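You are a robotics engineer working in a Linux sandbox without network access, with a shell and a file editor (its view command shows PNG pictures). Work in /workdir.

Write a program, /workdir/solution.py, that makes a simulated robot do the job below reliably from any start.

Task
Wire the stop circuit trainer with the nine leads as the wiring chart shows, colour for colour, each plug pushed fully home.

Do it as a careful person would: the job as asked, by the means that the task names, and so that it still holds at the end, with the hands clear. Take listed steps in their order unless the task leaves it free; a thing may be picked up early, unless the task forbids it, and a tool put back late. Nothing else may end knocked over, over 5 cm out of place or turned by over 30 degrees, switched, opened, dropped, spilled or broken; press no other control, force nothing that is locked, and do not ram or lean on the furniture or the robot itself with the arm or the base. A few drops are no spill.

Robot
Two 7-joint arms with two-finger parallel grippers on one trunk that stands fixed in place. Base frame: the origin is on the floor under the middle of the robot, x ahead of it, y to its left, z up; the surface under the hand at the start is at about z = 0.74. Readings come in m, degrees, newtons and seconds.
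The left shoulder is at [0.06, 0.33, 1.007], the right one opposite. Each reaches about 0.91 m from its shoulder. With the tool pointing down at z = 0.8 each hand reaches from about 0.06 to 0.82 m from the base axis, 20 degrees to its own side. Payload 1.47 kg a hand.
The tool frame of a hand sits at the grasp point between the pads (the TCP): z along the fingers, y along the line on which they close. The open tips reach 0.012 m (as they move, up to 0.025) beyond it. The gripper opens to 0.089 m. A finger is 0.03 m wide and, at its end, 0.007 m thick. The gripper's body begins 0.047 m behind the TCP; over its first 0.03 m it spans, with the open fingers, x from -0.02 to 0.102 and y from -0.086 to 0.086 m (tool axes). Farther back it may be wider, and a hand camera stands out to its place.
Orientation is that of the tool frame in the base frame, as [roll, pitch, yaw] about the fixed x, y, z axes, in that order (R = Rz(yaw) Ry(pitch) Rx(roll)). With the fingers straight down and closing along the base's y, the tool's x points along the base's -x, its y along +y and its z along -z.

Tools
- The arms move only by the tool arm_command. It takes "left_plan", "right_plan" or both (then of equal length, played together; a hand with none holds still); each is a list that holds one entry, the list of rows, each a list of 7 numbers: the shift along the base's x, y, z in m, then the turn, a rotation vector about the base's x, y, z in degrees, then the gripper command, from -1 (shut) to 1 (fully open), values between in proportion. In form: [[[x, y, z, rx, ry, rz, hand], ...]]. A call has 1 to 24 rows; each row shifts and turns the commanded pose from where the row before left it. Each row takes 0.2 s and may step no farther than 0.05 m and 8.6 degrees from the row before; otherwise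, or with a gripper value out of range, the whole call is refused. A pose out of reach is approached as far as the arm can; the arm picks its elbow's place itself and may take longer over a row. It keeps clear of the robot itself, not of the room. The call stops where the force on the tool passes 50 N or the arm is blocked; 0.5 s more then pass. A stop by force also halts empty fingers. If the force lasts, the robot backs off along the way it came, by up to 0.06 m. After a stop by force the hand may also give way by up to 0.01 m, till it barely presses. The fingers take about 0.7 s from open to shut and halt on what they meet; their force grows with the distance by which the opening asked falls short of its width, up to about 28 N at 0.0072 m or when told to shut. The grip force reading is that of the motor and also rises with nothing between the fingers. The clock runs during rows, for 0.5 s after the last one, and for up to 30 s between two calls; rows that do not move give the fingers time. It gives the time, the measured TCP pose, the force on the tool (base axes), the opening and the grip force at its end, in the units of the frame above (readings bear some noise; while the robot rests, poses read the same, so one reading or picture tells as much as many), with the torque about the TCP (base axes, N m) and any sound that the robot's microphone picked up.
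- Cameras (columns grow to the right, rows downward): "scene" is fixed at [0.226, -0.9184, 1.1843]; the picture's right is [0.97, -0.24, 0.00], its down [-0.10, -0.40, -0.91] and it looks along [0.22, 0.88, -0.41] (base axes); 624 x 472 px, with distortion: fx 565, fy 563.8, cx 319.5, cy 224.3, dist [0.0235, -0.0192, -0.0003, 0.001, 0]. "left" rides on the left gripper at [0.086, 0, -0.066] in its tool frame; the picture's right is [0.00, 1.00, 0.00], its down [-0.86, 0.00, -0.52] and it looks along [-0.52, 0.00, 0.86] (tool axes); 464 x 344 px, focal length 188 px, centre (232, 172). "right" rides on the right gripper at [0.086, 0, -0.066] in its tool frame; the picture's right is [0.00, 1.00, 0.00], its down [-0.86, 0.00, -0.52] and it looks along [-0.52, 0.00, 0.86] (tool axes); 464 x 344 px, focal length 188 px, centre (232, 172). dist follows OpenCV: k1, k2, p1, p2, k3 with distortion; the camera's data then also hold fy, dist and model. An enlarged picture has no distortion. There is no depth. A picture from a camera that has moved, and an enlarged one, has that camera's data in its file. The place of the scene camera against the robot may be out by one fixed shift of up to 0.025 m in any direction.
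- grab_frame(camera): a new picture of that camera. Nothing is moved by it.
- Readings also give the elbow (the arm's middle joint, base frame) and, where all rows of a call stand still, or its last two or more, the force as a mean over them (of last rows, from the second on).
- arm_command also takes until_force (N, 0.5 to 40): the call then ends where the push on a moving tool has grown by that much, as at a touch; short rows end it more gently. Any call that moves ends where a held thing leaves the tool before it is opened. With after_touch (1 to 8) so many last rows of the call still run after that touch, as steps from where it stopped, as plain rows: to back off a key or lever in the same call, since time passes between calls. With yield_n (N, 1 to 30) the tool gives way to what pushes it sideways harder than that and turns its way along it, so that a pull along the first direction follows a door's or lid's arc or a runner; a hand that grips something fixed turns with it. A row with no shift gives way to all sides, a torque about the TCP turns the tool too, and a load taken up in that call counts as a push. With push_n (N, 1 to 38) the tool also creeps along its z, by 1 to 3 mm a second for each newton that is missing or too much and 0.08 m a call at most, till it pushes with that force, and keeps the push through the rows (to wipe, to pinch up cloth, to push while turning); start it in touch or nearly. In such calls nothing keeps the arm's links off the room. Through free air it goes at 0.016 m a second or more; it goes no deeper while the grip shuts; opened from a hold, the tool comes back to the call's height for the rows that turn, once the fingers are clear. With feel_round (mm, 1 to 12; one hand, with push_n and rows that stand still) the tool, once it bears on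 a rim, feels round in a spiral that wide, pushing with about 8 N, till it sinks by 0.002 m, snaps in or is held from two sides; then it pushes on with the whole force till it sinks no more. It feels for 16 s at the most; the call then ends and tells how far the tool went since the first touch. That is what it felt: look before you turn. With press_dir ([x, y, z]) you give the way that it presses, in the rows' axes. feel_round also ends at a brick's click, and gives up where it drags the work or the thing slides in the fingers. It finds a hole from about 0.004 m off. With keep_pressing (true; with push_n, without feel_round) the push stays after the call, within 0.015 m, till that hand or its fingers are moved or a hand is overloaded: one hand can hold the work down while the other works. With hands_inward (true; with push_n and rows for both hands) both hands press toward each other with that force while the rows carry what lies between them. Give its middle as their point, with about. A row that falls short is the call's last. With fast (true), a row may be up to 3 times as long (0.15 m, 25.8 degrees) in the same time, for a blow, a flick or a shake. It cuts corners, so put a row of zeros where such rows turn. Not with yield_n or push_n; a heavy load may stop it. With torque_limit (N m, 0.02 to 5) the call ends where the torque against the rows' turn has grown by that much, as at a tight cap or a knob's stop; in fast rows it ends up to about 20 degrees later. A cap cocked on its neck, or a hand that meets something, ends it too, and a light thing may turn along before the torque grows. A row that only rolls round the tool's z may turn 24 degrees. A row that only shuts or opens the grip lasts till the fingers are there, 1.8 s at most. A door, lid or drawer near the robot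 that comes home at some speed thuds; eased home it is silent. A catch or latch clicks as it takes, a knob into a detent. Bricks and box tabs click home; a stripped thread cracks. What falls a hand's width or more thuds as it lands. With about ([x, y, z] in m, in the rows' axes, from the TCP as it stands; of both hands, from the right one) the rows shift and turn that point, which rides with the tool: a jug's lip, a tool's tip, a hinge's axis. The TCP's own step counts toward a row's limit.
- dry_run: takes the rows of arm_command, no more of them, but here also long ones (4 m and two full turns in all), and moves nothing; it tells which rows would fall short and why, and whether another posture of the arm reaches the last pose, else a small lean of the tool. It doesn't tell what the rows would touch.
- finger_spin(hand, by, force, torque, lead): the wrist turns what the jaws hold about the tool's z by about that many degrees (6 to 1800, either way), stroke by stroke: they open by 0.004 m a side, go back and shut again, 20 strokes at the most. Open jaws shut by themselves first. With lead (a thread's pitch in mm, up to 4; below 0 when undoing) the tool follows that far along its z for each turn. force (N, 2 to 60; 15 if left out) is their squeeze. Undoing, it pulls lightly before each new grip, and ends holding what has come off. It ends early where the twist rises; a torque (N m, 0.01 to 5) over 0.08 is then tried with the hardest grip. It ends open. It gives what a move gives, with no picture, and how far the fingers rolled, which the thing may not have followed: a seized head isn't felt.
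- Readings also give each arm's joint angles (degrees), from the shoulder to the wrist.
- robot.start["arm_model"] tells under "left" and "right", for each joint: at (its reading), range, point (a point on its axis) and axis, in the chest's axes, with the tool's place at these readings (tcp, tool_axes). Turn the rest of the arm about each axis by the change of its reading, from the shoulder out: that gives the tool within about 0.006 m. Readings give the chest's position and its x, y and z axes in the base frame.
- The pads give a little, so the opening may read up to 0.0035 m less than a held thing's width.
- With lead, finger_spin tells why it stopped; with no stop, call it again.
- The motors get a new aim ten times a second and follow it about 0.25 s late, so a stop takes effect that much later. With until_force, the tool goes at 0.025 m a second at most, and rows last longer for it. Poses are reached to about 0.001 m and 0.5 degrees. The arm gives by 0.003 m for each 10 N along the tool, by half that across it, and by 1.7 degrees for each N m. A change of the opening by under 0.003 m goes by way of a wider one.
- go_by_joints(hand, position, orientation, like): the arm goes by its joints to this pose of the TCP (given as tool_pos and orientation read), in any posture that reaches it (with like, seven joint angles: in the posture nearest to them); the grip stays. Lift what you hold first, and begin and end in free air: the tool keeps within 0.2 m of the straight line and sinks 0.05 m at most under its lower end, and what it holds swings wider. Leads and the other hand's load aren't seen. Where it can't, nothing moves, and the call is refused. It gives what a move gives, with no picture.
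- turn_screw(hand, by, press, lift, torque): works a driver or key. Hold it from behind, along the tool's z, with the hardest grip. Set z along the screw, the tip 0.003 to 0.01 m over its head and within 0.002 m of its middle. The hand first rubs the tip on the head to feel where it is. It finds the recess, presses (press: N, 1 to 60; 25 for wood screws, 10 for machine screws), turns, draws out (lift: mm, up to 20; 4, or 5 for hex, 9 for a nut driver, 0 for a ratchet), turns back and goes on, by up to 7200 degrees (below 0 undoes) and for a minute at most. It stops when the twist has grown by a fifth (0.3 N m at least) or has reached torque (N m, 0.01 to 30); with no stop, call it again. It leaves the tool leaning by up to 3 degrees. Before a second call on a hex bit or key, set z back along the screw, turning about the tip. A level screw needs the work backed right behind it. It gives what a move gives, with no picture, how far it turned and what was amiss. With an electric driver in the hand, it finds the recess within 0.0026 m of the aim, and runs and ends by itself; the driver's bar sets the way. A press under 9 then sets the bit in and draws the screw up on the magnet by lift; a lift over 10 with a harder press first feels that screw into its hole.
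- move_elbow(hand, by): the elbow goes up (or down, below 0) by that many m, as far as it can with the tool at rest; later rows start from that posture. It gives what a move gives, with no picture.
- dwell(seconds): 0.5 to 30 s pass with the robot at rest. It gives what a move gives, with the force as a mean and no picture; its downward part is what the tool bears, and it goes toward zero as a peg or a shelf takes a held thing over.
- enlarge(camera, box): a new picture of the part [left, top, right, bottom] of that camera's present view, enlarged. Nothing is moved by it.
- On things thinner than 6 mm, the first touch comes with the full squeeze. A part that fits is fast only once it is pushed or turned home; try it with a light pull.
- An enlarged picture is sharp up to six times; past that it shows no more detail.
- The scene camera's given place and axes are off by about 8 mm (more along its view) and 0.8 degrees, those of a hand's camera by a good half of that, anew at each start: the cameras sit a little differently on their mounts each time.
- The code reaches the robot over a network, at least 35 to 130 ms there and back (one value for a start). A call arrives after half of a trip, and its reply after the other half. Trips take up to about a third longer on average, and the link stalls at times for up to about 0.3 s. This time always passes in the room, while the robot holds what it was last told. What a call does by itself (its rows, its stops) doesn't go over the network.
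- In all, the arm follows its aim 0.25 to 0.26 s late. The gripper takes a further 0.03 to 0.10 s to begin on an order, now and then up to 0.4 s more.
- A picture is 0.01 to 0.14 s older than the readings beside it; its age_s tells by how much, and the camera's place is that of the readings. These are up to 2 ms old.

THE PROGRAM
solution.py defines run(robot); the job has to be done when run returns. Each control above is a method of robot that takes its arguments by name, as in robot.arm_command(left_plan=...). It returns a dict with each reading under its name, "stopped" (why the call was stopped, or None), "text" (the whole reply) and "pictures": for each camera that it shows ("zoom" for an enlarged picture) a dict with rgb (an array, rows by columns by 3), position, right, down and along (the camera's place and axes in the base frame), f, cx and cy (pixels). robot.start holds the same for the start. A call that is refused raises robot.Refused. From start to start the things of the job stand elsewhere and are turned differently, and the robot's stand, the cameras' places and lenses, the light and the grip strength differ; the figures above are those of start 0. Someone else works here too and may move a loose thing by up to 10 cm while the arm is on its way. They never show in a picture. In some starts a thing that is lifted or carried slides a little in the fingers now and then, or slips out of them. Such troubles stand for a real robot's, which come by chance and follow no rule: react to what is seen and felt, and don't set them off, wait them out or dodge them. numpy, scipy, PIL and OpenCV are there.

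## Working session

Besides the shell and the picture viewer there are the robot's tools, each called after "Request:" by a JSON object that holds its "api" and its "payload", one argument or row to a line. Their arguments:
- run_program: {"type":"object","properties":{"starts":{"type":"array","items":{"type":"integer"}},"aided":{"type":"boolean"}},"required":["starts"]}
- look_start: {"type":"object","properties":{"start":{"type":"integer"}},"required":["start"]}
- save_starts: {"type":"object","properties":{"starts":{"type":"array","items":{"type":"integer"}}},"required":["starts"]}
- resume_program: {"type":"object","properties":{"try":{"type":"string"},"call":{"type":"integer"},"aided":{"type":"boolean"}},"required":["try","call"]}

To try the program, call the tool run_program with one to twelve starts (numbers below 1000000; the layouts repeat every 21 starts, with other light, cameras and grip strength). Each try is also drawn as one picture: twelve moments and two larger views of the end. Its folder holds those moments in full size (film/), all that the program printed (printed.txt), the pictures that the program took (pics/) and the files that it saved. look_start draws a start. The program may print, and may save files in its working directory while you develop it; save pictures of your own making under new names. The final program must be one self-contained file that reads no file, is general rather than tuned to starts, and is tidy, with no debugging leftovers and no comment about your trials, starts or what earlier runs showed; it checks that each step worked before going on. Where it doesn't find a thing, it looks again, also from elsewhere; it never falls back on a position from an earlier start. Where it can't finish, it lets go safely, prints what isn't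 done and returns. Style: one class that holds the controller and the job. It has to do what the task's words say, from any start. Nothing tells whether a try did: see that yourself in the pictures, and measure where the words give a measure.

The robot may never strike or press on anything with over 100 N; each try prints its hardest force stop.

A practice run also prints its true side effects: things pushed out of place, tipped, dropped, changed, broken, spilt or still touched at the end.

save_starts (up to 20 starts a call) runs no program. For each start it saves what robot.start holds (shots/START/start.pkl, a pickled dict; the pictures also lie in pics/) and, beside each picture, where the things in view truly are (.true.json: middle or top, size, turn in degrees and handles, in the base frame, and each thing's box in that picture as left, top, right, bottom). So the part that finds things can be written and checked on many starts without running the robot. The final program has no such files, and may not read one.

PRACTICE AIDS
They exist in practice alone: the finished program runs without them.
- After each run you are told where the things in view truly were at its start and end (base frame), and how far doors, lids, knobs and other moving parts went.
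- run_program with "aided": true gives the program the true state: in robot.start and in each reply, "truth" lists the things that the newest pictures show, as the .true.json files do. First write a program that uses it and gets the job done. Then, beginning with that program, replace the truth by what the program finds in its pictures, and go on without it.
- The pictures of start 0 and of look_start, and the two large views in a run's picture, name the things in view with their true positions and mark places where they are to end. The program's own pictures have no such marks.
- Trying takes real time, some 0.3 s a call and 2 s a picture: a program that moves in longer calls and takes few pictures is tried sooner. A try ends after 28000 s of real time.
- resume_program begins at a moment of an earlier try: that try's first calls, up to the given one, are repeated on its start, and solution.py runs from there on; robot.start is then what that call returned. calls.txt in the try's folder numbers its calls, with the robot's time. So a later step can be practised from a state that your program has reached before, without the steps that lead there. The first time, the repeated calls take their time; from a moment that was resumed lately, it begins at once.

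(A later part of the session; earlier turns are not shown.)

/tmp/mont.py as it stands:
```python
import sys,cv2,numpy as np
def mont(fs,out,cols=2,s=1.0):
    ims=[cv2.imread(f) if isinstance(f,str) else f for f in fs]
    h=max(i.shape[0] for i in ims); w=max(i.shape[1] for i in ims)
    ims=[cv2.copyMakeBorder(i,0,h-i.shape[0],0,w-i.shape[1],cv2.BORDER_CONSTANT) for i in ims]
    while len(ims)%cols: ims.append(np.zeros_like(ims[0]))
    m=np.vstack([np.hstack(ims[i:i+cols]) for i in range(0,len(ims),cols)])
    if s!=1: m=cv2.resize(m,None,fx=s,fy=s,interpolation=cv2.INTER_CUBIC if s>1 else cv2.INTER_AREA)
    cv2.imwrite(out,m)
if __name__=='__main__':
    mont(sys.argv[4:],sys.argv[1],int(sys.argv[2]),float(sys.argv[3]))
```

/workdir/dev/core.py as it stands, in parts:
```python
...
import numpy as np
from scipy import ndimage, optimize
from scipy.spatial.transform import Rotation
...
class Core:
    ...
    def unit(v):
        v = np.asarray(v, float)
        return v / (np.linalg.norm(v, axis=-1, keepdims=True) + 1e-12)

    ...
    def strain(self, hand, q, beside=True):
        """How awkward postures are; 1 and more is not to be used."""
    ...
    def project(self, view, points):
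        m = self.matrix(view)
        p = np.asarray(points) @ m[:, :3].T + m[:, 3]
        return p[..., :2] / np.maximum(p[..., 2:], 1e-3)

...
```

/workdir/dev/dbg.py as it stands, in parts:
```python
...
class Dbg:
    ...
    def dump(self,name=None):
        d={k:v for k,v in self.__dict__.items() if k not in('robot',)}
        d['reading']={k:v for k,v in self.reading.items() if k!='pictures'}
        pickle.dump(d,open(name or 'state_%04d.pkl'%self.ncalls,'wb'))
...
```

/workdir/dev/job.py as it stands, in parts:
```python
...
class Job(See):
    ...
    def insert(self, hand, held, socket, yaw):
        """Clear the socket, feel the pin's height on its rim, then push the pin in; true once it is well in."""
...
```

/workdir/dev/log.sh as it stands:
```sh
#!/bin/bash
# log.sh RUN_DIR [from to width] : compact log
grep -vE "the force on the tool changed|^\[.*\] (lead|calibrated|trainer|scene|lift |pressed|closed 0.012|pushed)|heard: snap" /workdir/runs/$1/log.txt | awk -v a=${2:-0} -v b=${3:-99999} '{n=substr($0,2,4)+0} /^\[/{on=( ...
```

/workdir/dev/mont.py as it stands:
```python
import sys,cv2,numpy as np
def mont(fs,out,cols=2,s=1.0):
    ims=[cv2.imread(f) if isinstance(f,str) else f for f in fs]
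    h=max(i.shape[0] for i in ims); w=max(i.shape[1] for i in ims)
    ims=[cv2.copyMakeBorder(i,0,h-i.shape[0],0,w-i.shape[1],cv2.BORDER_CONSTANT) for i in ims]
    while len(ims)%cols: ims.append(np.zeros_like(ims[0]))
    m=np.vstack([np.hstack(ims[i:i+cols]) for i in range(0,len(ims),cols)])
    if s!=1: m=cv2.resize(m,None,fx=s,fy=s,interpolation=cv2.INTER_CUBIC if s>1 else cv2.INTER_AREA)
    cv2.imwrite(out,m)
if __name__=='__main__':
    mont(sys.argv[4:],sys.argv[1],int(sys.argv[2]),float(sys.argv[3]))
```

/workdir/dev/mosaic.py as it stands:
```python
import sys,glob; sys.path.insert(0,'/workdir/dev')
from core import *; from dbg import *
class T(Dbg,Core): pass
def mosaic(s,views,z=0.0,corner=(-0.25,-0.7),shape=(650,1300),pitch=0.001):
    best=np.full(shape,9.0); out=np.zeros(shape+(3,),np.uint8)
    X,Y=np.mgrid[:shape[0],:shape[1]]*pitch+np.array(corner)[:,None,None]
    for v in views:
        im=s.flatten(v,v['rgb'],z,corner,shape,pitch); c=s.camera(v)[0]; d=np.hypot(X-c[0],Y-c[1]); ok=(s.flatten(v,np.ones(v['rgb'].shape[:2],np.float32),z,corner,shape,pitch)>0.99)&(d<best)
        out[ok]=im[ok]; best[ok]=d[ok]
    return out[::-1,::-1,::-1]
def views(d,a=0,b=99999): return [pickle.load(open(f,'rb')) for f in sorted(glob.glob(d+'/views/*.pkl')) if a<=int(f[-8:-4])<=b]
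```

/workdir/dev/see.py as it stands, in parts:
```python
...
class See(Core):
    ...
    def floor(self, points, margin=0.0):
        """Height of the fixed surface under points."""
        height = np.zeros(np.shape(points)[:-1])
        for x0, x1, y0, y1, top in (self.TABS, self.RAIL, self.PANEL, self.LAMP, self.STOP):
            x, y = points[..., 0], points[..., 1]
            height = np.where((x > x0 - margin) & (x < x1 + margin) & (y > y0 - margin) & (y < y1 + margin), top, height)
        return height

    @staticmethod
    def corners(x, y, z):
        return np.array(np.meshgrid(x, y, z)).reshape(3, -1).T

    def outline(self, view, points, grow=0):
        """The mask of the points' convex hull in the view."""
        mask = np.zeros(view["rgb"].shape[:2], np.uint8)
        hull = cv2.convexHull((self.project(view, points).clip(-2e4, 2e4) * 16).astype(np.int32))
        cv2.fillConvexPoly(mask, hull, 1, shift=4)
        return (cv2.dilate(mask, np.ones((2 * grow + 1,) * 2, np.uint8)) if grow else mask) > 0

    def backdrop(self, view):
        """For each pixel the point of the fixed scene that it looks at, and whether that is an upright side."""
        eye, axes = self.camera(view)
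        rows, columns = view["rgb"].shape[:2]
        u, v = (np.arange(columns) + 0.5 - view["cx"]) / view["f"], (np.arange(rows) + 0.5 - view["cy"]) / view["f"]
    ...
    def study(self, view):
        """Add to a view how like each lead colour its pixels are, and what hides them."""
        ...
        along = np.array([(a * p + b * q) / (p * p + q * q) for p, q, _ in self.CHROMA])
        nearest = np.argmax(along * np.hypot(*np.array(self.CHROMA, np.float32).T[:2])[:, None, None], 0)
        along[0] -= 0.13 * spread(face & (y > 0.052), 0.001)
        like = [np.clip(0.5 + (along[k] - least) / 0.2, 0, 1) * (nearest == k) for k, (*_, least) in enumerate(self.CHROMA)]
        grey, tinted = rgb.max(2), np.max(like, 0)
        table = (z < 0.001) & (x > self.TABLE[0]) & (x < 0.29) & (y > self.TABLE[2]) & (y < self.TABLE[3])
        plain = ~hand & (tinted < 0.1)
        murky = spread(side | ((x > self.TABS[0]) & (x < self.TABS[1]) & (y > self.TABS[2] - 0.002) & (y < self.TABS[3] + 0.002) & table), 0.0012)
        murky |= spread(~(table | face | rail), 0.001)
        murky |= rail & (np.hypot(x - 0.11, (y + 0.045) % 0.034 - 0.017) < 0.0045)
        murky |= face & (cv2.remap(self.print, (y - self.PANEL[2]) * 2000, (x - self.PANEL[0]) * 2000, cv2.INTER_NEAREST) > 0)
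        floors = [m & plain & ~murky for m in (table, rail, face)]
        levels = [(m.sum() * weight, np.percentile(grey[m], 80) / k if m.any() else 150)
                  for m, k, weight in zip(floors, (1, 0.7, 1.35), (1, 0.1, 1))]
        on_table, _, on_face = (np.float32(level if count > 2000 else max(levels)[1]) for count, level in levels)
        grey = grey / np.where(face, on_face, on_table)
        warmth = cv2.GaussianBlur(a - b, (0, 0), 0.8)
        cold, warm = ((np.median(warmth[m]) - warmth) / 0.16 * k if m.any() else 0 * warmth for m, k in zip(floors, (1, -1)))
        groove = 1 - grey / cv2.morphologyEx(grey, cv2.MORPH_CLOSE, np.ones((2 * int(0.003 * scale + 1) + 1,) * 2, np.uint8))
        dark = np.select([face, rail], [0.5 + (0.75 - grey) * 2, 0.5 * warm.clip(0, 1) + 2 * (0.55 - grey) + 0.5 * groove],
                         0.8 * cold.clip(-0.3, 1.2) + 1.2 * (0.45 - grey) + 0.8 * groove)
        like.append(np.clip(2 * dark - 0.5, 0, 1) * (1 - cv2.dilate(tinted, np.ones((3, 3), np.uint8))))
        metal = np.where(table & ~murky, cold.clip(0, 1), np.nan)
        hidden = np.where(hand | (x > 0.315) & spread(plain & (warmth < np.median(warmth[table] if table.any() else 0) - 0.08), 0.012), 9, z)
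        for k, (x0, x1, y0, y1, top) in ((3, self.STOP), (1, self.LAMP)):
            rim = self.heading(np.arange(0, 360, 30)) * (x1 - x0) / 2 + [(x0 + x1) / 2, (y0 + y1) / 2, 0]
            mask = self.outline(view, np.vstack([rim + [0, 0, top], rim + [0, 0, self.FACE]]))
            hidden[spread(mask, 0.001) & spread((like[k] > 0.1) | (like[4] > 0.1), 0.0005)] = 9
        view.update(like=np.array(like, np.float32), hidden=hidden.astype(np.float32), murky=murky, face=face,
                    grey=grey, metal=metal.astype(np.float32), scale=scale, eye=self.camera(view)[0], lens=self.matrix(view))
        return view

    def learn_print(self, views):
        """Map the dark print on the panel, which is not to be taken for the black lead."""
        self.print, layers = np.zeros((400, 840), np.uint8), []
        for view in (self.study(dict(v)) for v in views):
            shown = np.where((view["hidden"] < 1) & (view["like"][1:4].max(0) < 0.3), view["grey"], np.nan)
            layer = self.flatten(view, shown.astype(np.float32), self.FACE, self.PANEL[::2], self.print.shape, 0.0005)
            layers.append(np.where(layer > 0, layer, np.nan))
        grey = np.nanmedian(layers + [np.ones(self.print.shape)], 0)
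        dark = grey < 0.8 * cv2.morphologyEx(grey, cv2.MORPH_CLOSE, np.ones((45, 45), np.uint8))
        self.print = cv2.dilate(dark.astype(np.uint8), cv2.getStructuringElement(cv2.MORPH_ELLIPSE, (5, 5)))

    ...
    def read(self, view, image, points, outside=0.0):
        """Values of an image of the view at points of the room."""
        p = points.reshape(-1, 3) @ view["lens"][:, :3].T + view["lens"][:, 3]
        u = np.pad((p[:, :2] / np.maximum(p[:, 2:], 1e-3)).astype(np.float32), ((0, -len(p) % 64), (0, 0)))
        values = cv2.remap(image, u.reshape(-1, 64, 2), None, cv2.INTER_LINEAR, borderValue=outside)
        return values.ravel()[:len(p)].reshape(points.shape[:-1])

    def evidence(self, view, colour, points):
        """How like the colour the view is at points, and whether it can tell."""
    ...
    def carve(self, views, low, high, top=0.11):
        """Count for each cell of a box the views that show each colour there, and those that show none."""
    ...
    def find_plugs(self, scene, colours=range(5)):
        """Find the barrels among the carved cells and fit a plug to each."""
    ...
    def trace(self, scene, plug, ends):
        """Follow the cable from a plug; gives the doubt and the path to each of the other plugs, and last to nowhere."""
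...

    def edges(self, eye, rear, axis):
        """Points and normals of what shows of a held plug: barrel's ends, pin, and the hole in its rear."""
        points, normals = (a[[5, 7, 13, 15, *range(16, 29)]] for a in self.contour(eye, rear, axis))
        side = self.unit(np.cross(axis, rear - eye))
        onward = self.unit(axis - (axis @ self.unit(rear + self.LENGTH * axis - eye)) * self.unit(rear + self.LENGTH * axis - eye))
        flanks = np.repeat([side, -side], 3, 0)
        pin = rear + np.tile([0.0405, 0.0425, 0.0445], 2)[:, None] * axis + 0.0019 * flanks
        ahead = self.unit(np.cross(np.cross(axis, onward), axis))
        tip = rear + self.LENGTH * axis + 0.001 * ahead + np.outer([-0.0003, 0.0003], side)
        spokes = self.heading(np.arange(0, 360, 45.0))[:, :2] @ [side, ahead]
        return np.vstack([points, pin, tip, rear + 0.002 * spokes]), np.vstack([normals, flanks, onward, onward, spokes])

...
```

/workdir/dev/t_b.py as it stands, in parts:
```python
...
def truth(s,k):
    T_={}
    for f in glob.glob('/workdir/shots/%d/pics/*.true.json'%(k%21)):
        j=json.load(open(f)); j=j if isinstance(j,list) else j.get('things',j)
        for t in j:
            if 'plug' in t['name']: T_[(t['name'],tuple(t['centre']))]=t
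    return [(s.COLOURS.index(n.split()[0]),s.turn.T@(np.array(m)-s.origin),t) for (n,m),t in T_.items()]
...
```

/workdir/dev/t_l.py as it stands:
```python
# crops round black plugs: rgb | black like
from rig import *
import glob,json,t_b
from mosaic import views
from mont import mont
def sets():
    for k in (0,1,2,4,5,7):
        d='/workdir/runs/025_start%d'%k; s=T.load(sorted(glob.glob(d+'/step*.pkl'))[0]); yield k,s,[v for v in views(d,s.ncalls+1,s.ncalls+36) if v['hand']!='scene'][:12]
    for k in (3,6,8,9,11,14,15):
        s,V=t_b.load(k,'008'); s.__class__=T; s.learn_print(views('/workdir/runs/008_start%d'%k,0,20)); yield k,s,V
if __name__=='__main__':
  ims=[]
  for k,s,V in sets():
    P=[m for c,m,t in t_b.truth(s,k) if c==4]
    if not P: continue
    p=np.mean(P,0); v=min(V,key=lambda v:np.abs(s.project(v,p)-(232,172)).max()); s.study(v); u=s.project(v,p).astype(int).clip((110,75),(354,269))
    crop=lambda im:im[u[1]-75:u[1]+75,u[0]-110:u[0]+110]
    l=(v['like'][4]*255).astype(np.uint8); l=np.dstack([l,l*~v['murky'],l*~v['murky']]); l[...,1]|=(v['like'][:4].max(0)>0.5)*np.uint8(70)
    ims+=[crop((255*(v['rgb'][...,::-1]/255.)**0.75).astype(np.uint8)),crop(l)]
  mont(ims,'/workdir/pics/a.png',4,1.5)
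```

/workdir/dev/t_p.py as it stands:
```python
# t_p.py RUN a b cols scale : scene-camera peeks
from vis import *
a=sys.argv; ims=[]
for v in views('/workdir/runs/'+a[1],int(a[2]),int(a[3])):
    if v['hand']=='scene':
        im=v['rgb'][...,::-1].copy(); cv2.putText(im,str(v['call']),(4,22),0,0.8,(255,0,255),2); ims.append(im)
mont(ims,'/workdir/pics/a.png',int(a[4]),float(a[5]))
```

```bash
cd /workdir/dev; ./log.sh 025_start0 100 330 130 | grep -vE "hold|touch|descended|closed|refined"; rm -f ../pics/a.png; python t_p.py 025_start0 100 330 4 0.8
```

```text
103 spot [-.07 .25 . ] True .0121
108 station 2 (place=([-.09 , .165, . ]), yaw=90, cost=(1.0))
111 pivoted True [-.7984 2.9 .6 ] .0121
116 outlet 165
122 cover 0 [10, 9, 0, 0, 0] 118
129 entered [-.0001 .0003 -.0056] [-.1003 -.4999 2.3 ]
139 proud D -.0004
142 RESULT plug D True
142 ===== 1 ['D'] stalls 0
148 roundabout
151 partner? [-.1067 .2272 .0058] .7738 40.2287 [22. 366. 27.] False .0
151 partner? [-.0974 .2186 .0171] .4352 24.8 [36. 454. 34.] False 4.2
151 choices <green plug H right [-107 227 6] c7.7+0.0> <green cable127 H right [-187 138 8] c4.6+7.0>
158 cmd right 4 [-.2259 .2402 .129 .0679 31.6 -.1 ] w .089 F [1. -.6 .4] ['right hand out of reach, approached as far as the arm c
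167 spot [-.04 .25 . ] True .0125
169 station None False
169 put down .0125
178 RESULT plug H False
178 ===== 1 ['D'] stalls 1.0
200 partner? [.1362 .3047 .0102] .6896 458.0 [4657. 3646. 2038. 72.] True 15.0
200 partner? [-.0382 .2396 .011 ] .5367 33.8 [23. 2133. 2285. 38.] False 2.2
200 partner? [.1378 .3063 .0237] .5180 522.1 [7755. 2385. 5024. 74.] True 17.7
200 choices <green cable87 H right [-73 204 23] c14.0+7.0>
223 lay out True [-.11 .27 . ] [-.12 .09 .0347] .0024
234 RESULT cable H True
234 ===== 1 ['D'] stalls 1.5
249 roundabout
258 partner? [-.0836 .2359 .0062] .5483 378.4 [2702. 1975. 1927. 91.] False 8.0
258 partner? [.1657 .3028 .0056] .7346 2128.5 [2026. 881. 25. 40.] True 28.3
258 partner? [.1349 .3032 .0092] .7127 1967.6 [1927. 840. 43. 54.] True 21.9
258 choices <green plug H right [-84 236 6] c0.5+0.0>
278 spot [-.07 .32 . ] True .0123
281 station 0 (place=([-.09 , .165, . ]), yaw=90, cost=(1.9))
284 pivoted True [-.3993 1.2 -1.3 ] .012
290 outlet 180
296 cover 0 [0, 44, 0, 0, 0] 292
303 entered [.0004 -.0004 -.0059] [-.2007 -1.2 2.8 ]
317 proud H .0020
320 RESULT plug H True
320 ===== 2 ['D', 'H'] stalls 0
329 RESEAT H <green plug H right [-120 0 52] c4.8+0.0>
```

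View /workdir/pics/a.png

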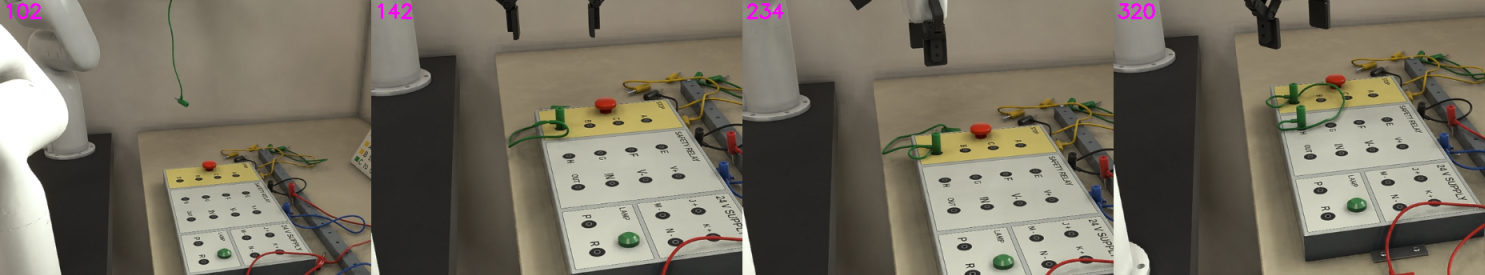

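```bash
cd /workdir/dev; cp core.py see.py job.py old/
python - <<'E'
import re
s=open('see.py').read()
old=s[s.index("        groove = 1 - grey"):s.index("        metal = np.where")]
new='''        shade = grey / np.where(rail, np.float32(np.median(grey[floors[1]]) if floors[1].any() else 0.6), 1)
        groove, hollow = (1 - shade / cv2.morphologyEx(shade, cv2.MORPH_CLOSE, cv2.getStructuringElement(
            cv2.MORPH_ELLIPSE, (2 * int(m * scale + 1) + 1,) * 2)) for m in (0.003, 0.009))
        dark = np.select([face, rail], [0.5 + (0.75 - grey) * 2, 0.3 * warm.clip(0, 1) + 0.5 * (1 - shade) + 0.4 * groove + 0.5 * hollow],
                         0.3 * cold.clip(-0.5, 1) + 0.5 * (0.6 - grey) + 0.45 * groove + 0.55 * hollow)
        like.append(np.clip(3 * dark - 1, 0, 1) * (1 - cv2.dilate(tinted, np.ones((3, 3), np.uint8))))
'''
s=s.replace(old,new); open('see.py','w').write(s)
E
rm -f ../pics/a.png; python t_l.py
```

```text
(no output)
```

View /workdir/pics/a.png

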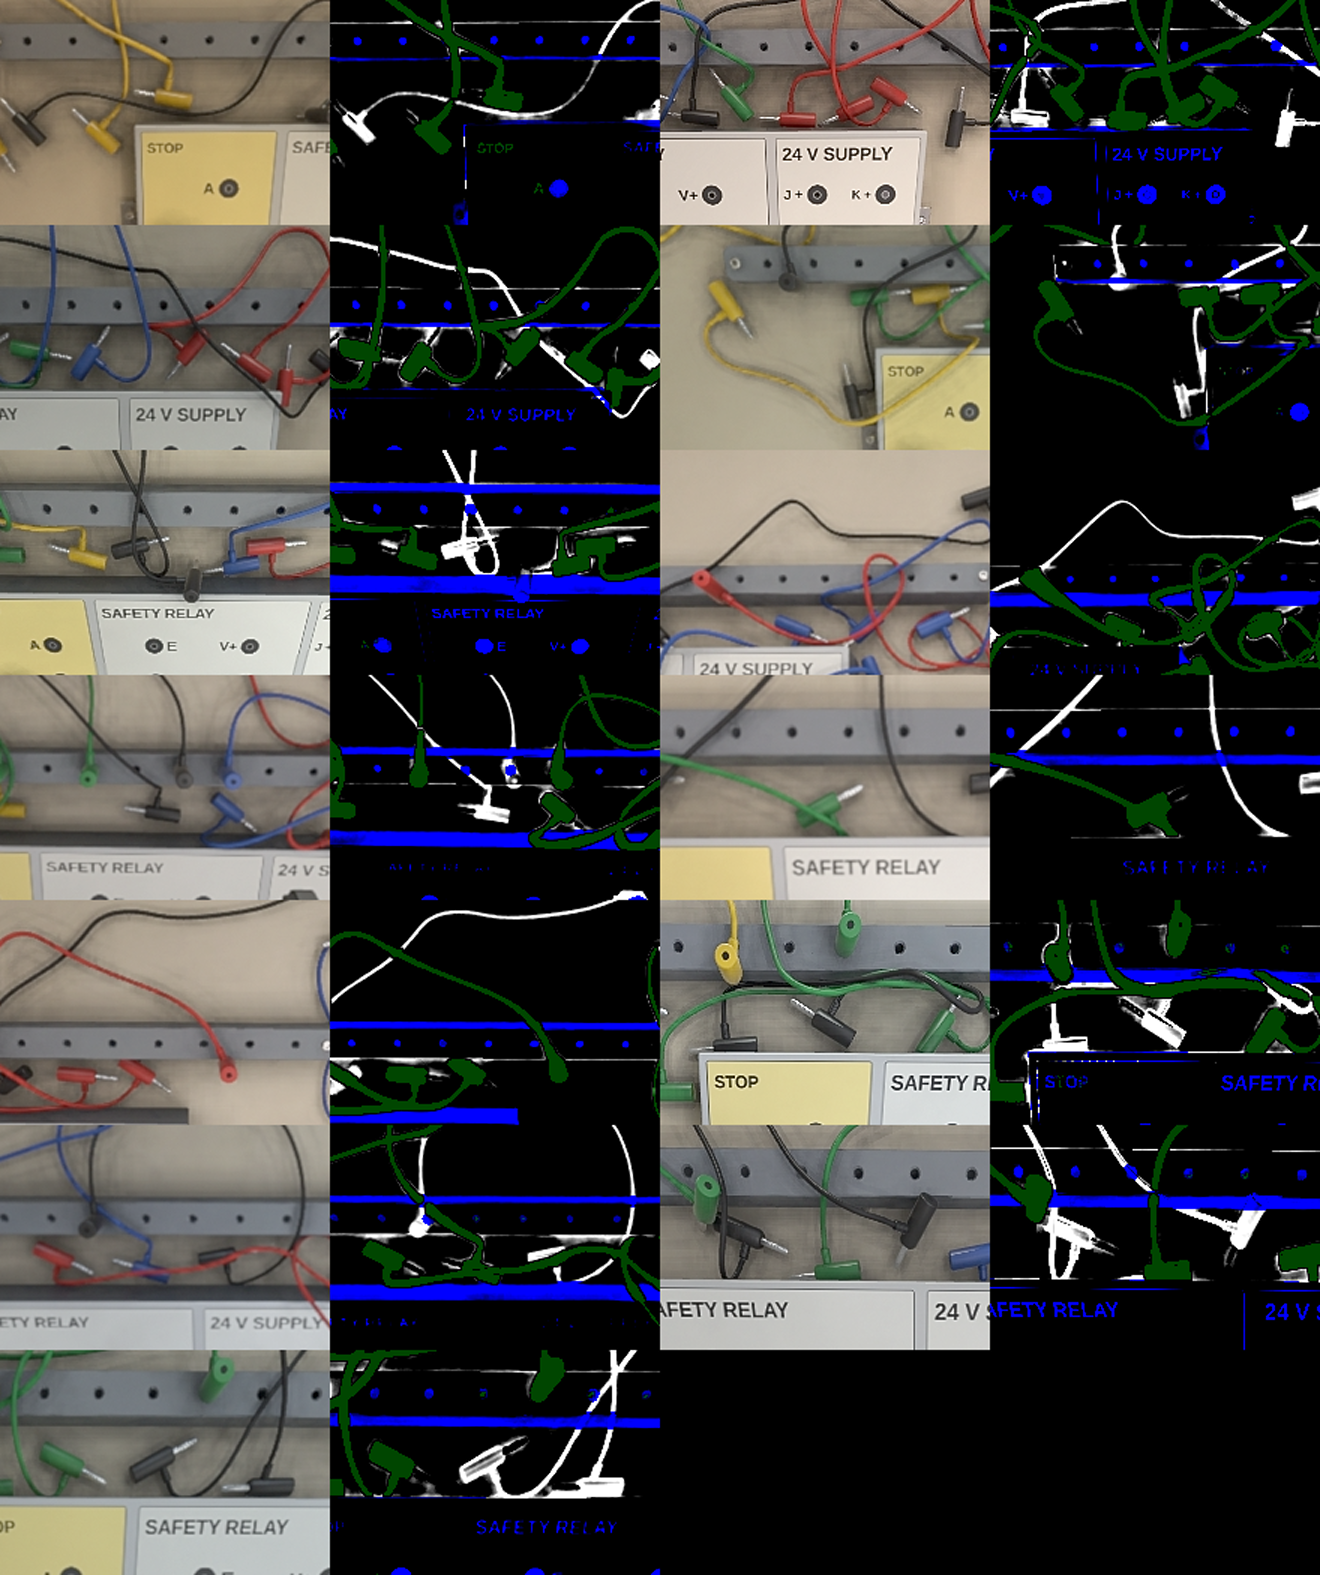

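```bash
cd /workdir/dev; python - <<'E'
s=open('see.py').read()
old=s[s.index("        shade = grey / np.where(rail"):s.index("        metal = np.where")]
new='''        dark = 0.5 + (0.75 - grey) * 2
        for ground, hue, level in ((floors[0], cold, 0.6), (floors[1], warm, 0.65)):
            groove, hollow = (self.dip(grey, ground, 2 * int(m * scale + 1) + 1) for m in (0.003, 0.009))
            dark = np.where(ground, 0.3 * hue.clip(-0.5, 1) + 0.6 * (level - grey) + 0.5 * groove + 0.55 * hollow, dark)
        like.append(np.clip(3 * dark - 1, 0, 1) * (1 - cv2.dilate(tinted, np.ones((3, 3), np.uint8))))
'''
s=s.replace(old,new)
s=s.replace("        murky |= spread(~(table | face | rail), 0.001)\n","        murky |= spread(~(table | face | rail), 0.001) | spread(table, 0.0003) & spread(rail | face, 0.0003)\n")
s=s.replace('''    def learn_print(self''','''    @staticmethod
    def dip(grey, ground, size):
        """How much darker pixels are than the ground on both sides of them."""
        kernel = np.ones((size, size), np.uint8)
        light = cv2.erode(np.where(ground, cv2.dilate(grey * ground, kernel), np.float32(9)), kernel)
        return 1 - grey / np.maximum(light, grey)

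    def learn_print(self''')
open('see.py','w').write(s)
E
cat > t_m.py <<'E'
# plug detection stats on all sets
from t_l import *
tot=np.zeros((5,3),int)
for k,s,V in sets():
    t=time.time(); sc=s.carve(V,np.array([-1,-1]),np.array([1,1])); s.find_plugs(sc,[4] if len(sys.argv)>1 else range(5)); out=[]
    for c,m,tt in t_b.truth(s,k):
        if c!=4: continue
        e=[(np.linalg.norm(p.rear+0.024*p.axis+0.0045*p.outlet-m),p.quality) for p in sc.plugs if p.colour==c]
        out.append('%.0f/q%.0f'%(min(e)[0]*1000,min(e)[1]*100) if e else '-')
    print(k,'t%.0f'%(time.time()-t),len(sc.points[4]),[sum(p.colour==c for p in sc.plugs) for c in range(5)],out,[round(p.quality*100) for p in sc.plugs if p.colour==4])
E
rm -f ../pics/a.png; python t_l.py & python t_m.py 4; wait
```

```text
0 t5 7231 [0, 0, 0, 0, 3] ['4/q63', '2/q67'] [67, 53, 63]
1 t4 6612 [0, 0, 0, 0, 3] ['1/q69', '1/q75'] [75, 69, 52]
2 t3 6606 [0, 0, 0, 0, 2] ['1/q72', '18/q48'] [72, 48]
4 t4 5962 [0, 0, 0, 0, 4] ['2/q61', '3/q52'] [61, 52, 42, 53]
5 t5 8570 [0, 0, 0, 0, 3] ['1/q77', '3/q62'] [77, 43, 62]
7 t3 5579 [0, 0, 0, 0, 3] ['2/q64', '1/q83'] [83, 64, 47]
3 t4 9738 [0, 0, 0, 0, 3] ['2/q85', '2/q68'] [85, 68, 44]
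6 t6 9770 [0, 0, 0, 0, 3] ['2/q56', '1/q72'] [72, 50, 56]
8 t4 10462 [0, 0, 0, 0, 3] ['10/q44', '2/q75'] [75, 66, 44]
9 t5 10727 [0, 0, 0, 0, 2] ['2/q50'] [50, 73]
11 t4 10950 [0, 0, 0, 0, 1] ['107/q67', '2/q67'] [67]
14 t4 12418 [0, 0, 0, 0, 1] ['103/q72', '0/q72'] [72]
15 t5 12301 [0, 0, 0, 0, 3] ['1/q83'] [70, 83, 56]
```

View /workdir/pics/a.png

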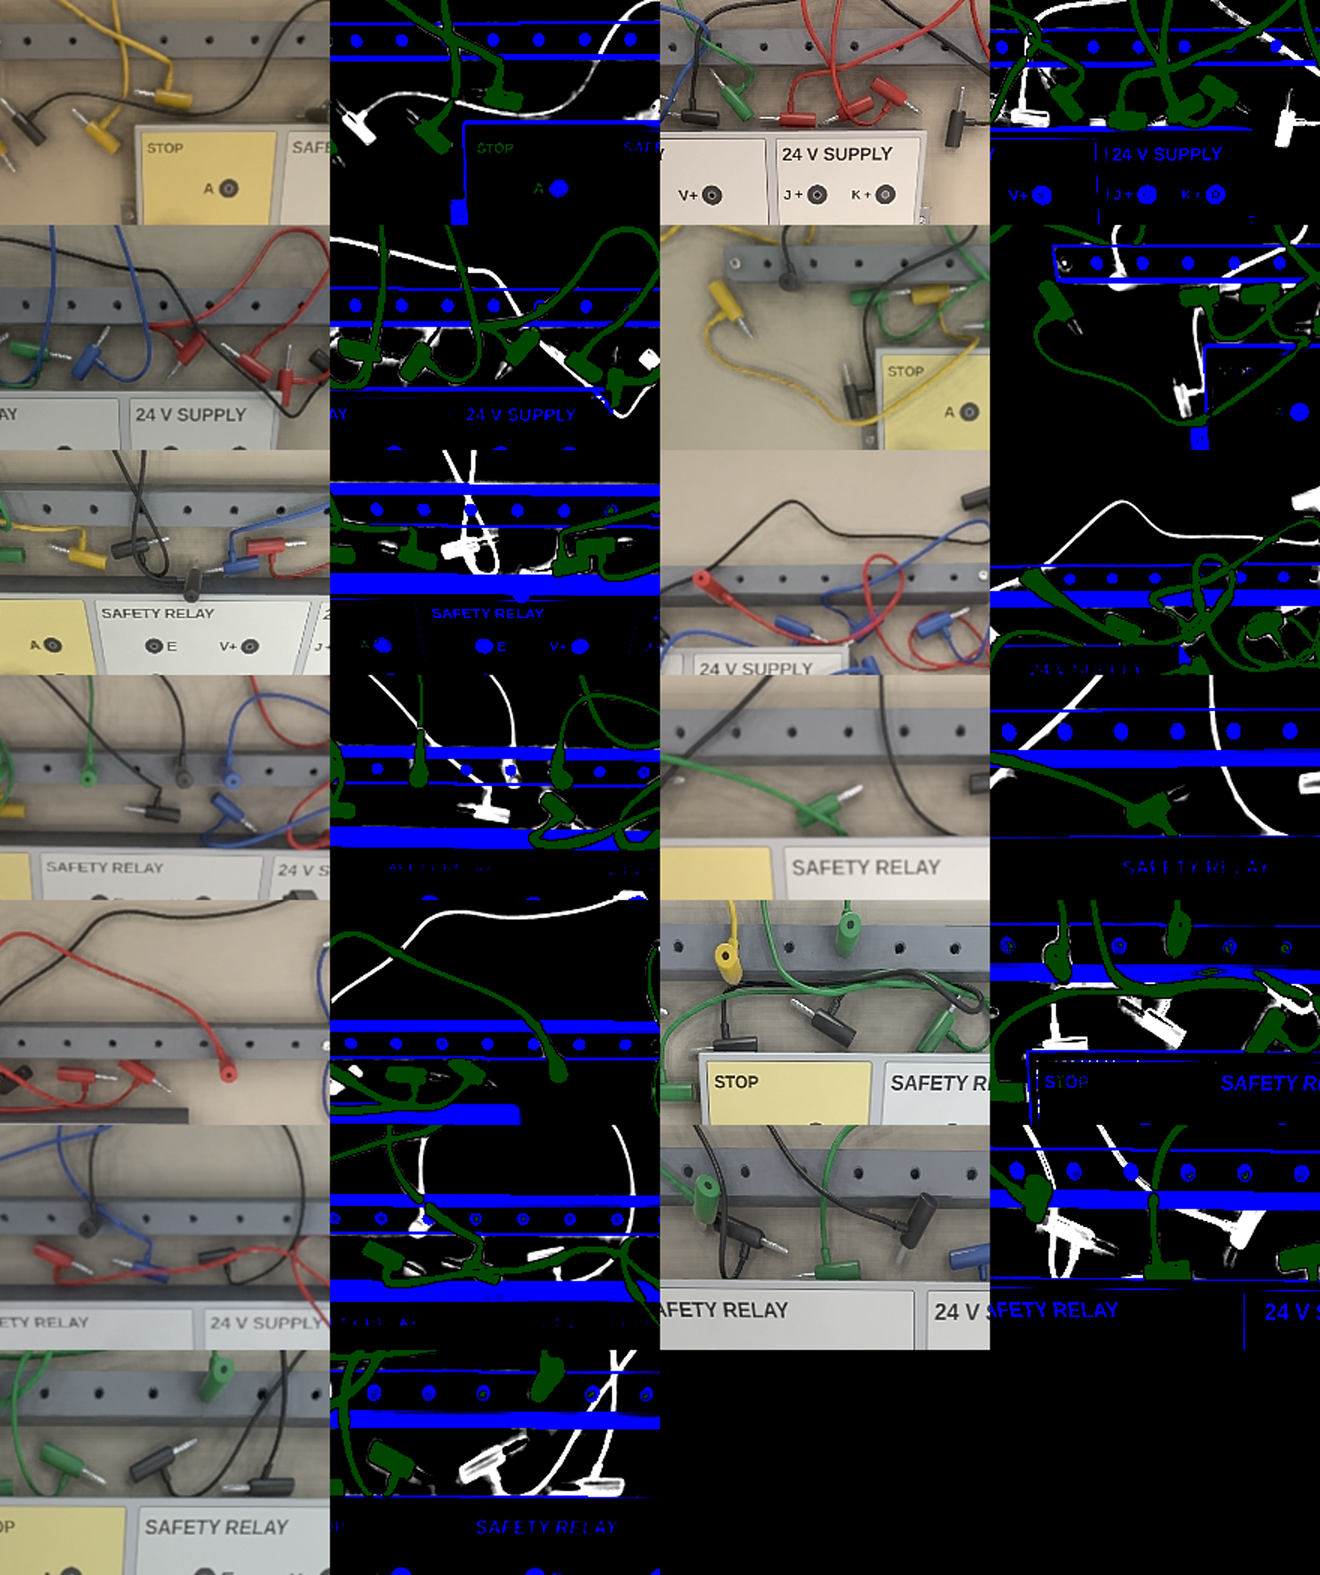

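```bash
cd /workdir/dev; python - <<'E'
s=open('see.py').read()
s=s.replace("like.append(np.clip(3 * dark - 1, 0, 1) * (1 - cv2.dilate(tinted, np.ones((3, 3), np.uint8))))",
"like.append(np.clip(3 * dark - 1, 0, 1) * (tinted < 0.1) * (1 - cv2.dilate(tinted, np.ones((3, 3), np.uint8))))")
s=s.replace('''    def edges(self, eye''','''    def settle(self, views, colour, path):
        """Fit a traced cable to the middle of what the views show of it, which tells its height well."""
        n = len(path)
        bend = np.kron(np.diff(np.eye(n), 2, 0), np.eye(3))
        for band in (0.0045, 0.004, 0.004):
            way, spread = self.unit(np.gradient(path, axis=0)), np.linspace(-band, band, 13)
            blocks, pull = 0.3 * way[:, :, None] * way[:, None] + 0.004 * np.eye(3), np.zeros((n, 3))
            for view in views:
                side = self.unit(np.cross(way, path - view["eye"]))
                like, sure = self.evidence(view, colour, path[:, None] + side[:, None] * spread[:, None])
                offset, width = like @ spread / (like.sum(1) + 1e-6), like.sum(1) * band / 6
                good = sure.all(1) & (like[:, [0, -1]].max(1) < 0.4) & (width > 0.0015) & (width < 0.0055)
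                weight = good / (1 + (offset / (0.4 * band)) ** 2)
                blocks += weight[:, None, None] * side[:, :, None] * side[:, None]
                pull += (weight * offset)[:, None] * side
            stiff = 0.25 * bend.T @ bend
            path = path + np.linalg.solve(linalg.block_diag(*blocks) + stiff, pull.ravel() - stiff @ path.ravel()).reshape(n, 3)
            path[:, 2] = np.maximum(path[:, 2], np.where(path[:, 0] > self.TABLE[0], self.floor(path, -0.002) + 0.0012, -1))
        return path

    def find_leads(self, scene, fixed):
        """Pair the plugs by their cables; a lead has a path, and its plugs at its start and, if seen, at its end."""
        leads = []
        for colour in range(5):
            plugs = sorted([p for p in scene.plugs if p.colour == colour], key=lambda p: -p.quality)[:6] + [p for p in fixed if p.colour == colour]
            links = []
            for plug in plugs:
                others = [p for p in plugs if p is not plug]
                for ends, doubt, path in zip([[plug, p] for p in others] + [[plug]], *self.trace(scene, plug, others)):
                    doubt += sum(30 * max(0, 0.7 - p.quality) for p in ends) + 12 * (len(ends) == 1)
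                    links.append(Record(colour=colour, plugs=ends, doubt=doubt, path=path))
            rest = cKDTree([[9, 9, 9]])
            for link in sorted(links, key=lambda link: link.doubt):
                taken = [p for lead in leads for p in lead.plugs]
                if link.doubt < 90 and not any(p is q for p in link.plugs for q in taken) and (rest.query(link.path)[0] < 0.005).mean() < 0.4:
                    link.path = self.settle(scene.views, colour, link.path)
                    leads.append(link)
                    rest = cKDTree(np.vstack([rest.data, link.path]))
        return leads

    def body(self, lead):
        """Points all along a lead, with its plugs, and how thick it is at each."""
        parts = [np.linspace(lead.path[:-1], lead.path[1:], 4, endpoint=False).swapaxes(0, 1).reshape(-1, 3)]
        for plug in lead.plugs:
            parts.append(plug.rear + self.OUTLET * plug.axis + np.outer(np.arange(0.006, 0.012, 0.00125), plug.outlet))
            parts.append(plug.rear + np.outer(np.arange(0.031, 0.046, 0.00125), plug.axis))
        barrels = [plug.rear + np.outer(np.arange(0.004, 0.027, 0.00125), plug.axis) for plug in lead.plugs]
        return np.vstack(parts + barrels), np.repeat([0.001, 0.004], [sum(map(len, parts)), sum(map(len, barrels))])

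    def crossings(self, lower, upper):
        """Where two leads cross as seen from above: the place, and by how much the second is higher."""
        (a, ra), (b, rb) = self.body(lower), self.body(upper)
        gap = np.linalg.norm(a[:, None, :2] - b[:, :2], axis=2) - np.maximum(ra[:, None], rb)
        runs, n = ndimage.label(gap < 0, np.ones((3, 3)))
        found = []
        for k in range(1, n + 1):
            i, j = np.nonzero(runs == k)
            found.append((a[i].mean(0), (b[j, 2] - a[i, 2]).mean(), rb[j].mean() > 0.002))
        return found

    def edges(self, eye''')
open('see.py','w').write(s)
s=open('core.py').read()
s=s.replace("from scipy import ndimage, optimize","from scipy import linalg, ndimage, optimize"); open('core.py','w').write(s)
E
cat > t_n.py <<'E'
# leads and crossings
from t_l import *
want=list(map(int,sys.argv[1:])); ims=[]
for k,s,V in sets():
    if k not in want: continue
    t=time.time(); sc=s.carve(V,np.array([-1,-1]),np.array([1,1])); s.find_plugs(sc); t1=time.time(); L=s.find_leads(sc,[]); t2=time.time()
    px=0.0007; hi=np.array((0.3,0.45)); im=vis.top(s,sc,[l.path for l in L],px=px,lo=(-0.12,-0.55),hi=hi); dz=[]
    for i,a in enumerate(L):
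        for b in L[i+1:]:
            for p,d,barrel in s.crossings(a,b):
                dz.append(abs(d)); u=np.round((hi-p[:2])/px).astype(int)[::-1]
                cv2.putText(im,'%s%.1f'%('ygbrk'[(b if d>0 else a).colour],abs(d)*1000),tuple(u+[4,-4]),0,0.42,(255,255,0),1)
    print(k,'t %.0f %.0f'%(t1-t,t2-t1),' '.join('%s%d/%.0f'%('ygbrk'[l.colour],len(l.plugs),l.doubt) for l in L),np.sort(np.array(dz)*1000).round(1)[:12])
    ims.append(im); pickle.dump((sc.plugs,L),open('/tmp/leads%d.pkl'%k,'wb'))
if len(want)<=3: mont(ims,'/workdir/pics/a.png',1)
E
rm -f ../pics/a.png; python t_n.py 1 4 & python t_n.py 0 2 5 7 3 6; wait
```

```text
1 t 11 11 y2/16 y2/21 g2/8 g2/15 b2/14 b2/18 r2/7 r2/19 k2/43 k1/80 [0.2 1.  1.2 1.8 2.2 2.6 3.1 3.3 3.6 3.7 3.9 4. ]
4 t 9 14 y2/9 y2/10 g2/7 g2/13 b2/8 b2/21 r2/8 r2/13 r1/47 k1/44 k1/54 [0.1 0.1 0.2 0.3 0.6 0.6 1.1 1.4 1.4 1.5 2.  2.5]
0 t 11 11 y2/9 y2/20 g2/22 g1/72 g1/77 g1/80 b2/11 b2/15 r2/7 r2/8 r2/45 k1/40 k1/46 [0.  0.1 0.2 0.3 0.3 0.5 0.9 0.9 1.5 1.7 2.6 2.7]
2 t 9 13 y2/9 y1/74 y1/74 y1/76 g2/5 g2/10 b2/8 b2/9 r2/7 r2/10 k2/36 [0.3 0.3 2.  2.1 3.2 3.3 4.7 5.2 5.2 5.5 6.2 8.1]
5 t 11 13 y2/11 y2/17 g2/6 g1/73 g1/73 g1/89 b2/6 b2/12 r2/6 r2/7 r1/72 k1/52 k1/53 k1/54 [0.  0.1 0.1 0.2 0.3 0.6 0.8 1.  1.7 1.8 2.2 2.3]
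7 t 10 10 y2/15 g2/8 g2/18 b2/10 b2/12 r2/7 r2/30 r1/39 k2/18 k1/59 [0.1 0.5 0.6 0.8 0.9 0.9 1.3 1.5 1.7 1.7 2.  2.6]
3 t 8 14 y2/10 y2/22 g2/8 g2/15 b2/9 b2/10 r2/9 r2/9 k2/12 [1.6 1.9 2.5 3.2 3.6 3.8 3.9 4.1 5.3 5.8 5.8 6. ]
6 t 11 15 y2/16 y1/78 y1/82 g2/7 g1/87 b2/11 b2/14 r2/9 r2/11 k2/18 k1/54 [ 2.2  3.   5.4  6.   6.5  6.6  7.3 10.1 10.4 12.1 13.2 13.4]
```

View /workdir/pics/a.png

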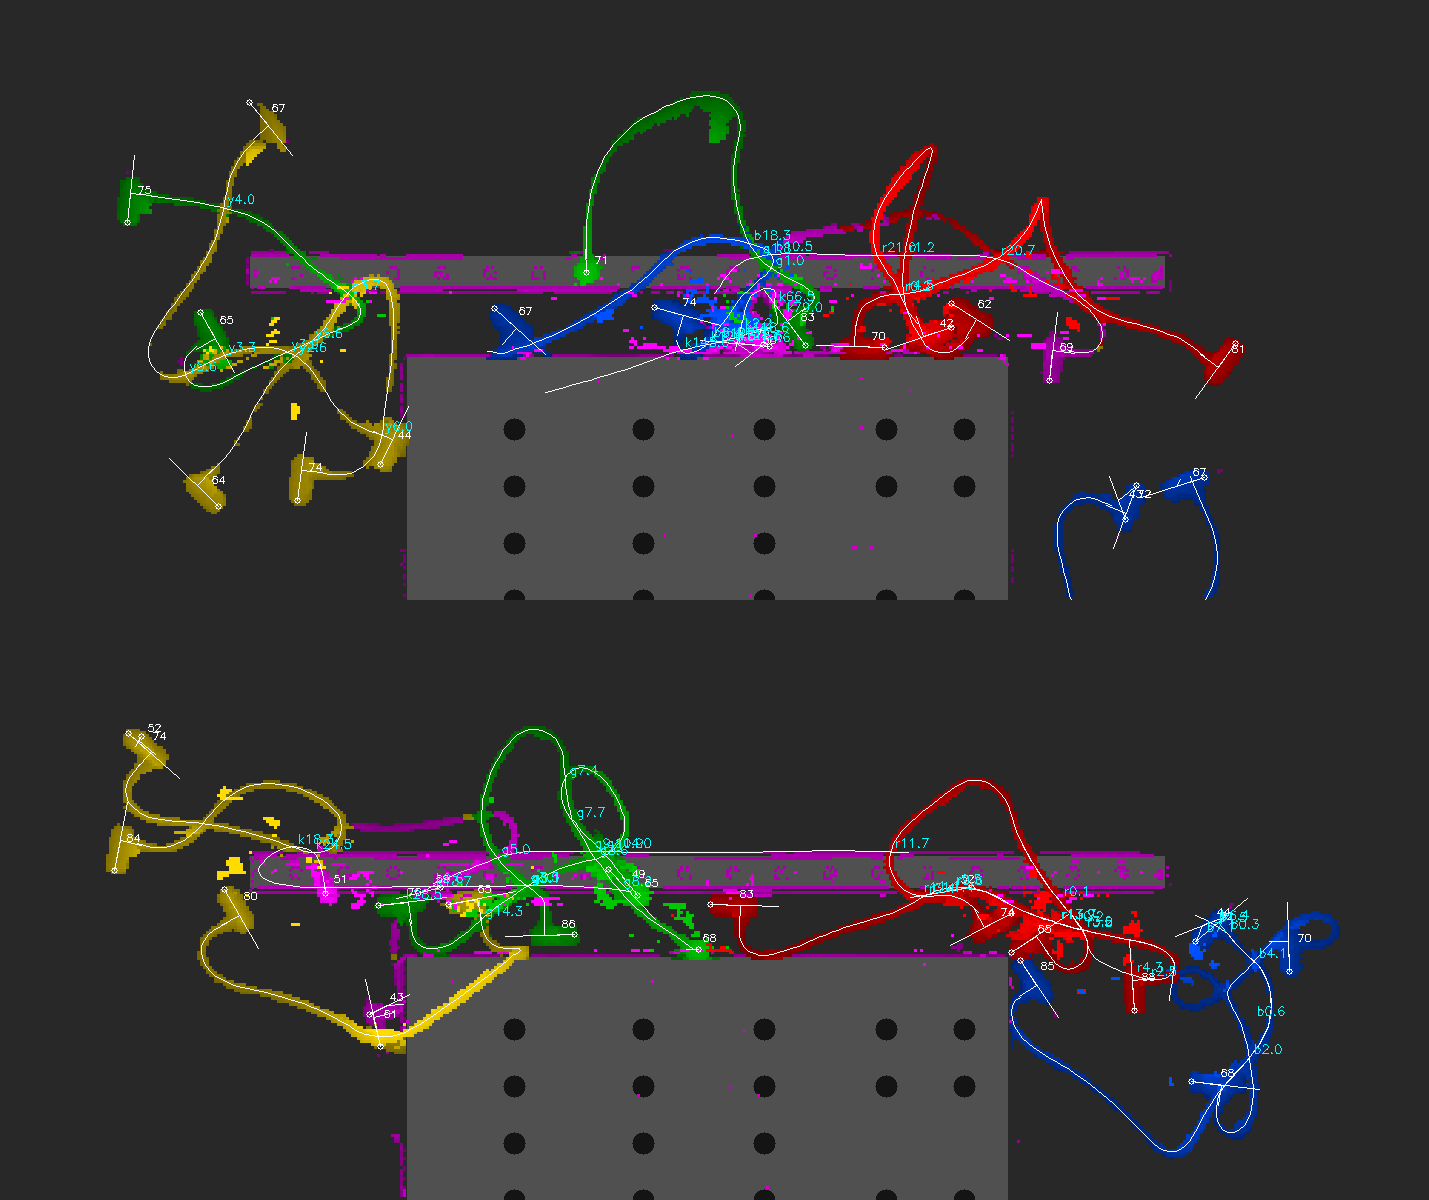

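```bash
cd /workdir/dev; cat > t_o.py <<'E'
from t_l import *
for k,s,V in sets():
    out=[]
    for h in s.HANDS:
        r=[]
        for v in V:
            if v['hand']!=h: continue
            s.study(v); rgb=v['rgb'].astype(float)+4; c=np.log(rgb[...,[0,2]]/rgb[...,1:2]); pl=(v['like'].max(0)<0.1)&~v['murky']
            (x,y,z),side=s.backdrop(v)
            f=pl&v['face']&(y<0.05); t=pl&(v['hidden']<0.001)
            r.append(np.r_[np.median(c[f],0) if f.sum()>500 else [np.nan]*2,np.median(c[t],0),np.median(rgb[t][:,1])/100])
        if r: out.append('%s face %s±%s table %s±%s g%.0f'%(h[0],*(np.round(f(r,0)[sl]*100).astype(int) for sl in (slice(0,2),slice(2,4)) for f in (np.nanmedian,np.nanstd)),np.median(r,0)[4]*100))
    print(k,*out)
E
python t_o.py 2>/dev/null; python - <<'E'
import sys; sys.path.insert(0,'/workdir/dev')
from t_l import *
k,s,V=[x for x,_ in zip(sets(),range(2))][1]
for v in V:
    u=s.project(v,np.array([0.152,-0.19,0.002])).astype(int)
    if 10<u[0]<450 and 10<u[1]<330: print(v['hand'],v['rgb'][u[1]-4:u[1]+5,u[0]].tolist())
E
```

```text
0 l face [  8 -15]±[0 0] table [ 17 -27]±[0 0] g114 r face [  3 -11]±[0 0] table [ 10 -22]±[1 0] g127
1 l face [ 4 -4]±[0 0] table [ 12 -14]±[0 0] g110 r face [ 7 -8]±[0 0] table [ 14 -17]±[0 0] g128
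2 l face [-1 -6]±[0 0] table [  7 -17]±[0 0] g107 r face [-1 -5]±[0 0] table [  6 -15]±[0 1] g106
4 l face [-1 -6]±[0 0] table [  6 -19]±[0 0] g146 r face [ 4 -9]±[0 0] table [ 10 -19]±[0 1] g160
5 l face [-2 -3]±[0 0] table [  6 -17]±[1 1] g132 r face [-1 -5]±[0 0] table [  6 -16]±[0 1] g156
7 l face [-3 -1]±[0 0] table [  4 -14]±[0 0] g134 r face [ 3 -4]±[0 0] table [  9 -15]±[0 1] g158
3 l face [ 2 -3]±[0 0] table [  9 -15]±[0 1] g127 r face [ 7 -4]±[0 0] table [ 13 -14]±[0 1] g150
6 l face [ 3 -3]±[0 0] table [ 10 -15]±[0 1] g144 r face [ 2 -4]±[0 0] table [  8 -13]±[0 0] g167
8 l face [-3 -2]±[0 0] table [  4 -14]±[0 1] g132 r face [ 2 -4]±[0 0] table [  9 -14]±[0 0] g172
9 l face [-3  0]±[0 0] table [ 5 -9]±[0 1] g152 r face [ 2 -2]±[0 0] table [  8 -10]±[0 0] g169
11 l face [-2 -2]±[0 0] table [  7 -17]±[1 1] g116 r face [-3  1]±[0 0] table [  4 -10]±[0 1] g148
14 l face [ 0 -1]±[0 0] table [  6 -11]±[0 1] g140 r face [ 0 -2]±[0 0] table [  6 -11]±[0 0] g154
15 l face [-4  0]±[0 0] table [  4 -14]±[1 1] g134 r face [-4  0]±[0 0] table [  2 -10]±[0 1] g121
right [[132, 56, 51], [136, 59, 54], [132, 56, 51], [121, 47, 41], [103, 33, 26], [89, 23, 16], [97, 36, 29], [92, 38, 30], [126, 79, 70]]
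right [[88, 76, 65], [90, 78, 67], [97, 86, 77], [42, 34, 28], [41, 36, 33], [17, 12, 11], [4, 0, 0], [88, 79, 72], [78, 67, 57]]
right [[114, 99, 87], [112, 100, 91], [36, 29, 25], [26, 20, 18], [14, 6, 1], [125, 113, 103], [103, 88, 76], [108, 93, 79], [119, 102, 87]]
right [[17, 11, 8], [3, 0, 0], [102, 91, 83], [100, 87, 77], [94, 81, 69], [107, 93, 80], [111, 96, 82], [115, 98, 84], [111, 94, 80]]
right [[109, 37, 30], [131, 50, 44], [151, 63, 58], [162, 69, 64], [166, 71, 66], [162, 68, 62], [147, 57, 50], [130, 44, 37], [112, 32, 25]]
right [[27, 21, 16], [10, 4, 0], [39, 30, 24], [106, 96, 87], [87, 76, 66], [85, 74, 63], [97, 85, 73], [108, 94, 82], [111, 96, 83]]
right [[113, 100, 87], [77, 67, 59], [34, 27, 23], [18, 13, 10], [48, 39, 34], [117, 104, 95], [107, 91, 79], [111, 95, 81], [119, 103, 87]]
right [[98, 85, 73], [100, 87, 77], [97, 87, 78], [41, 34, 29], [20, 14, 11], [13, 4, 1], [106, 91, 85], [121, 101, 91], [117, 92, 81]]
```

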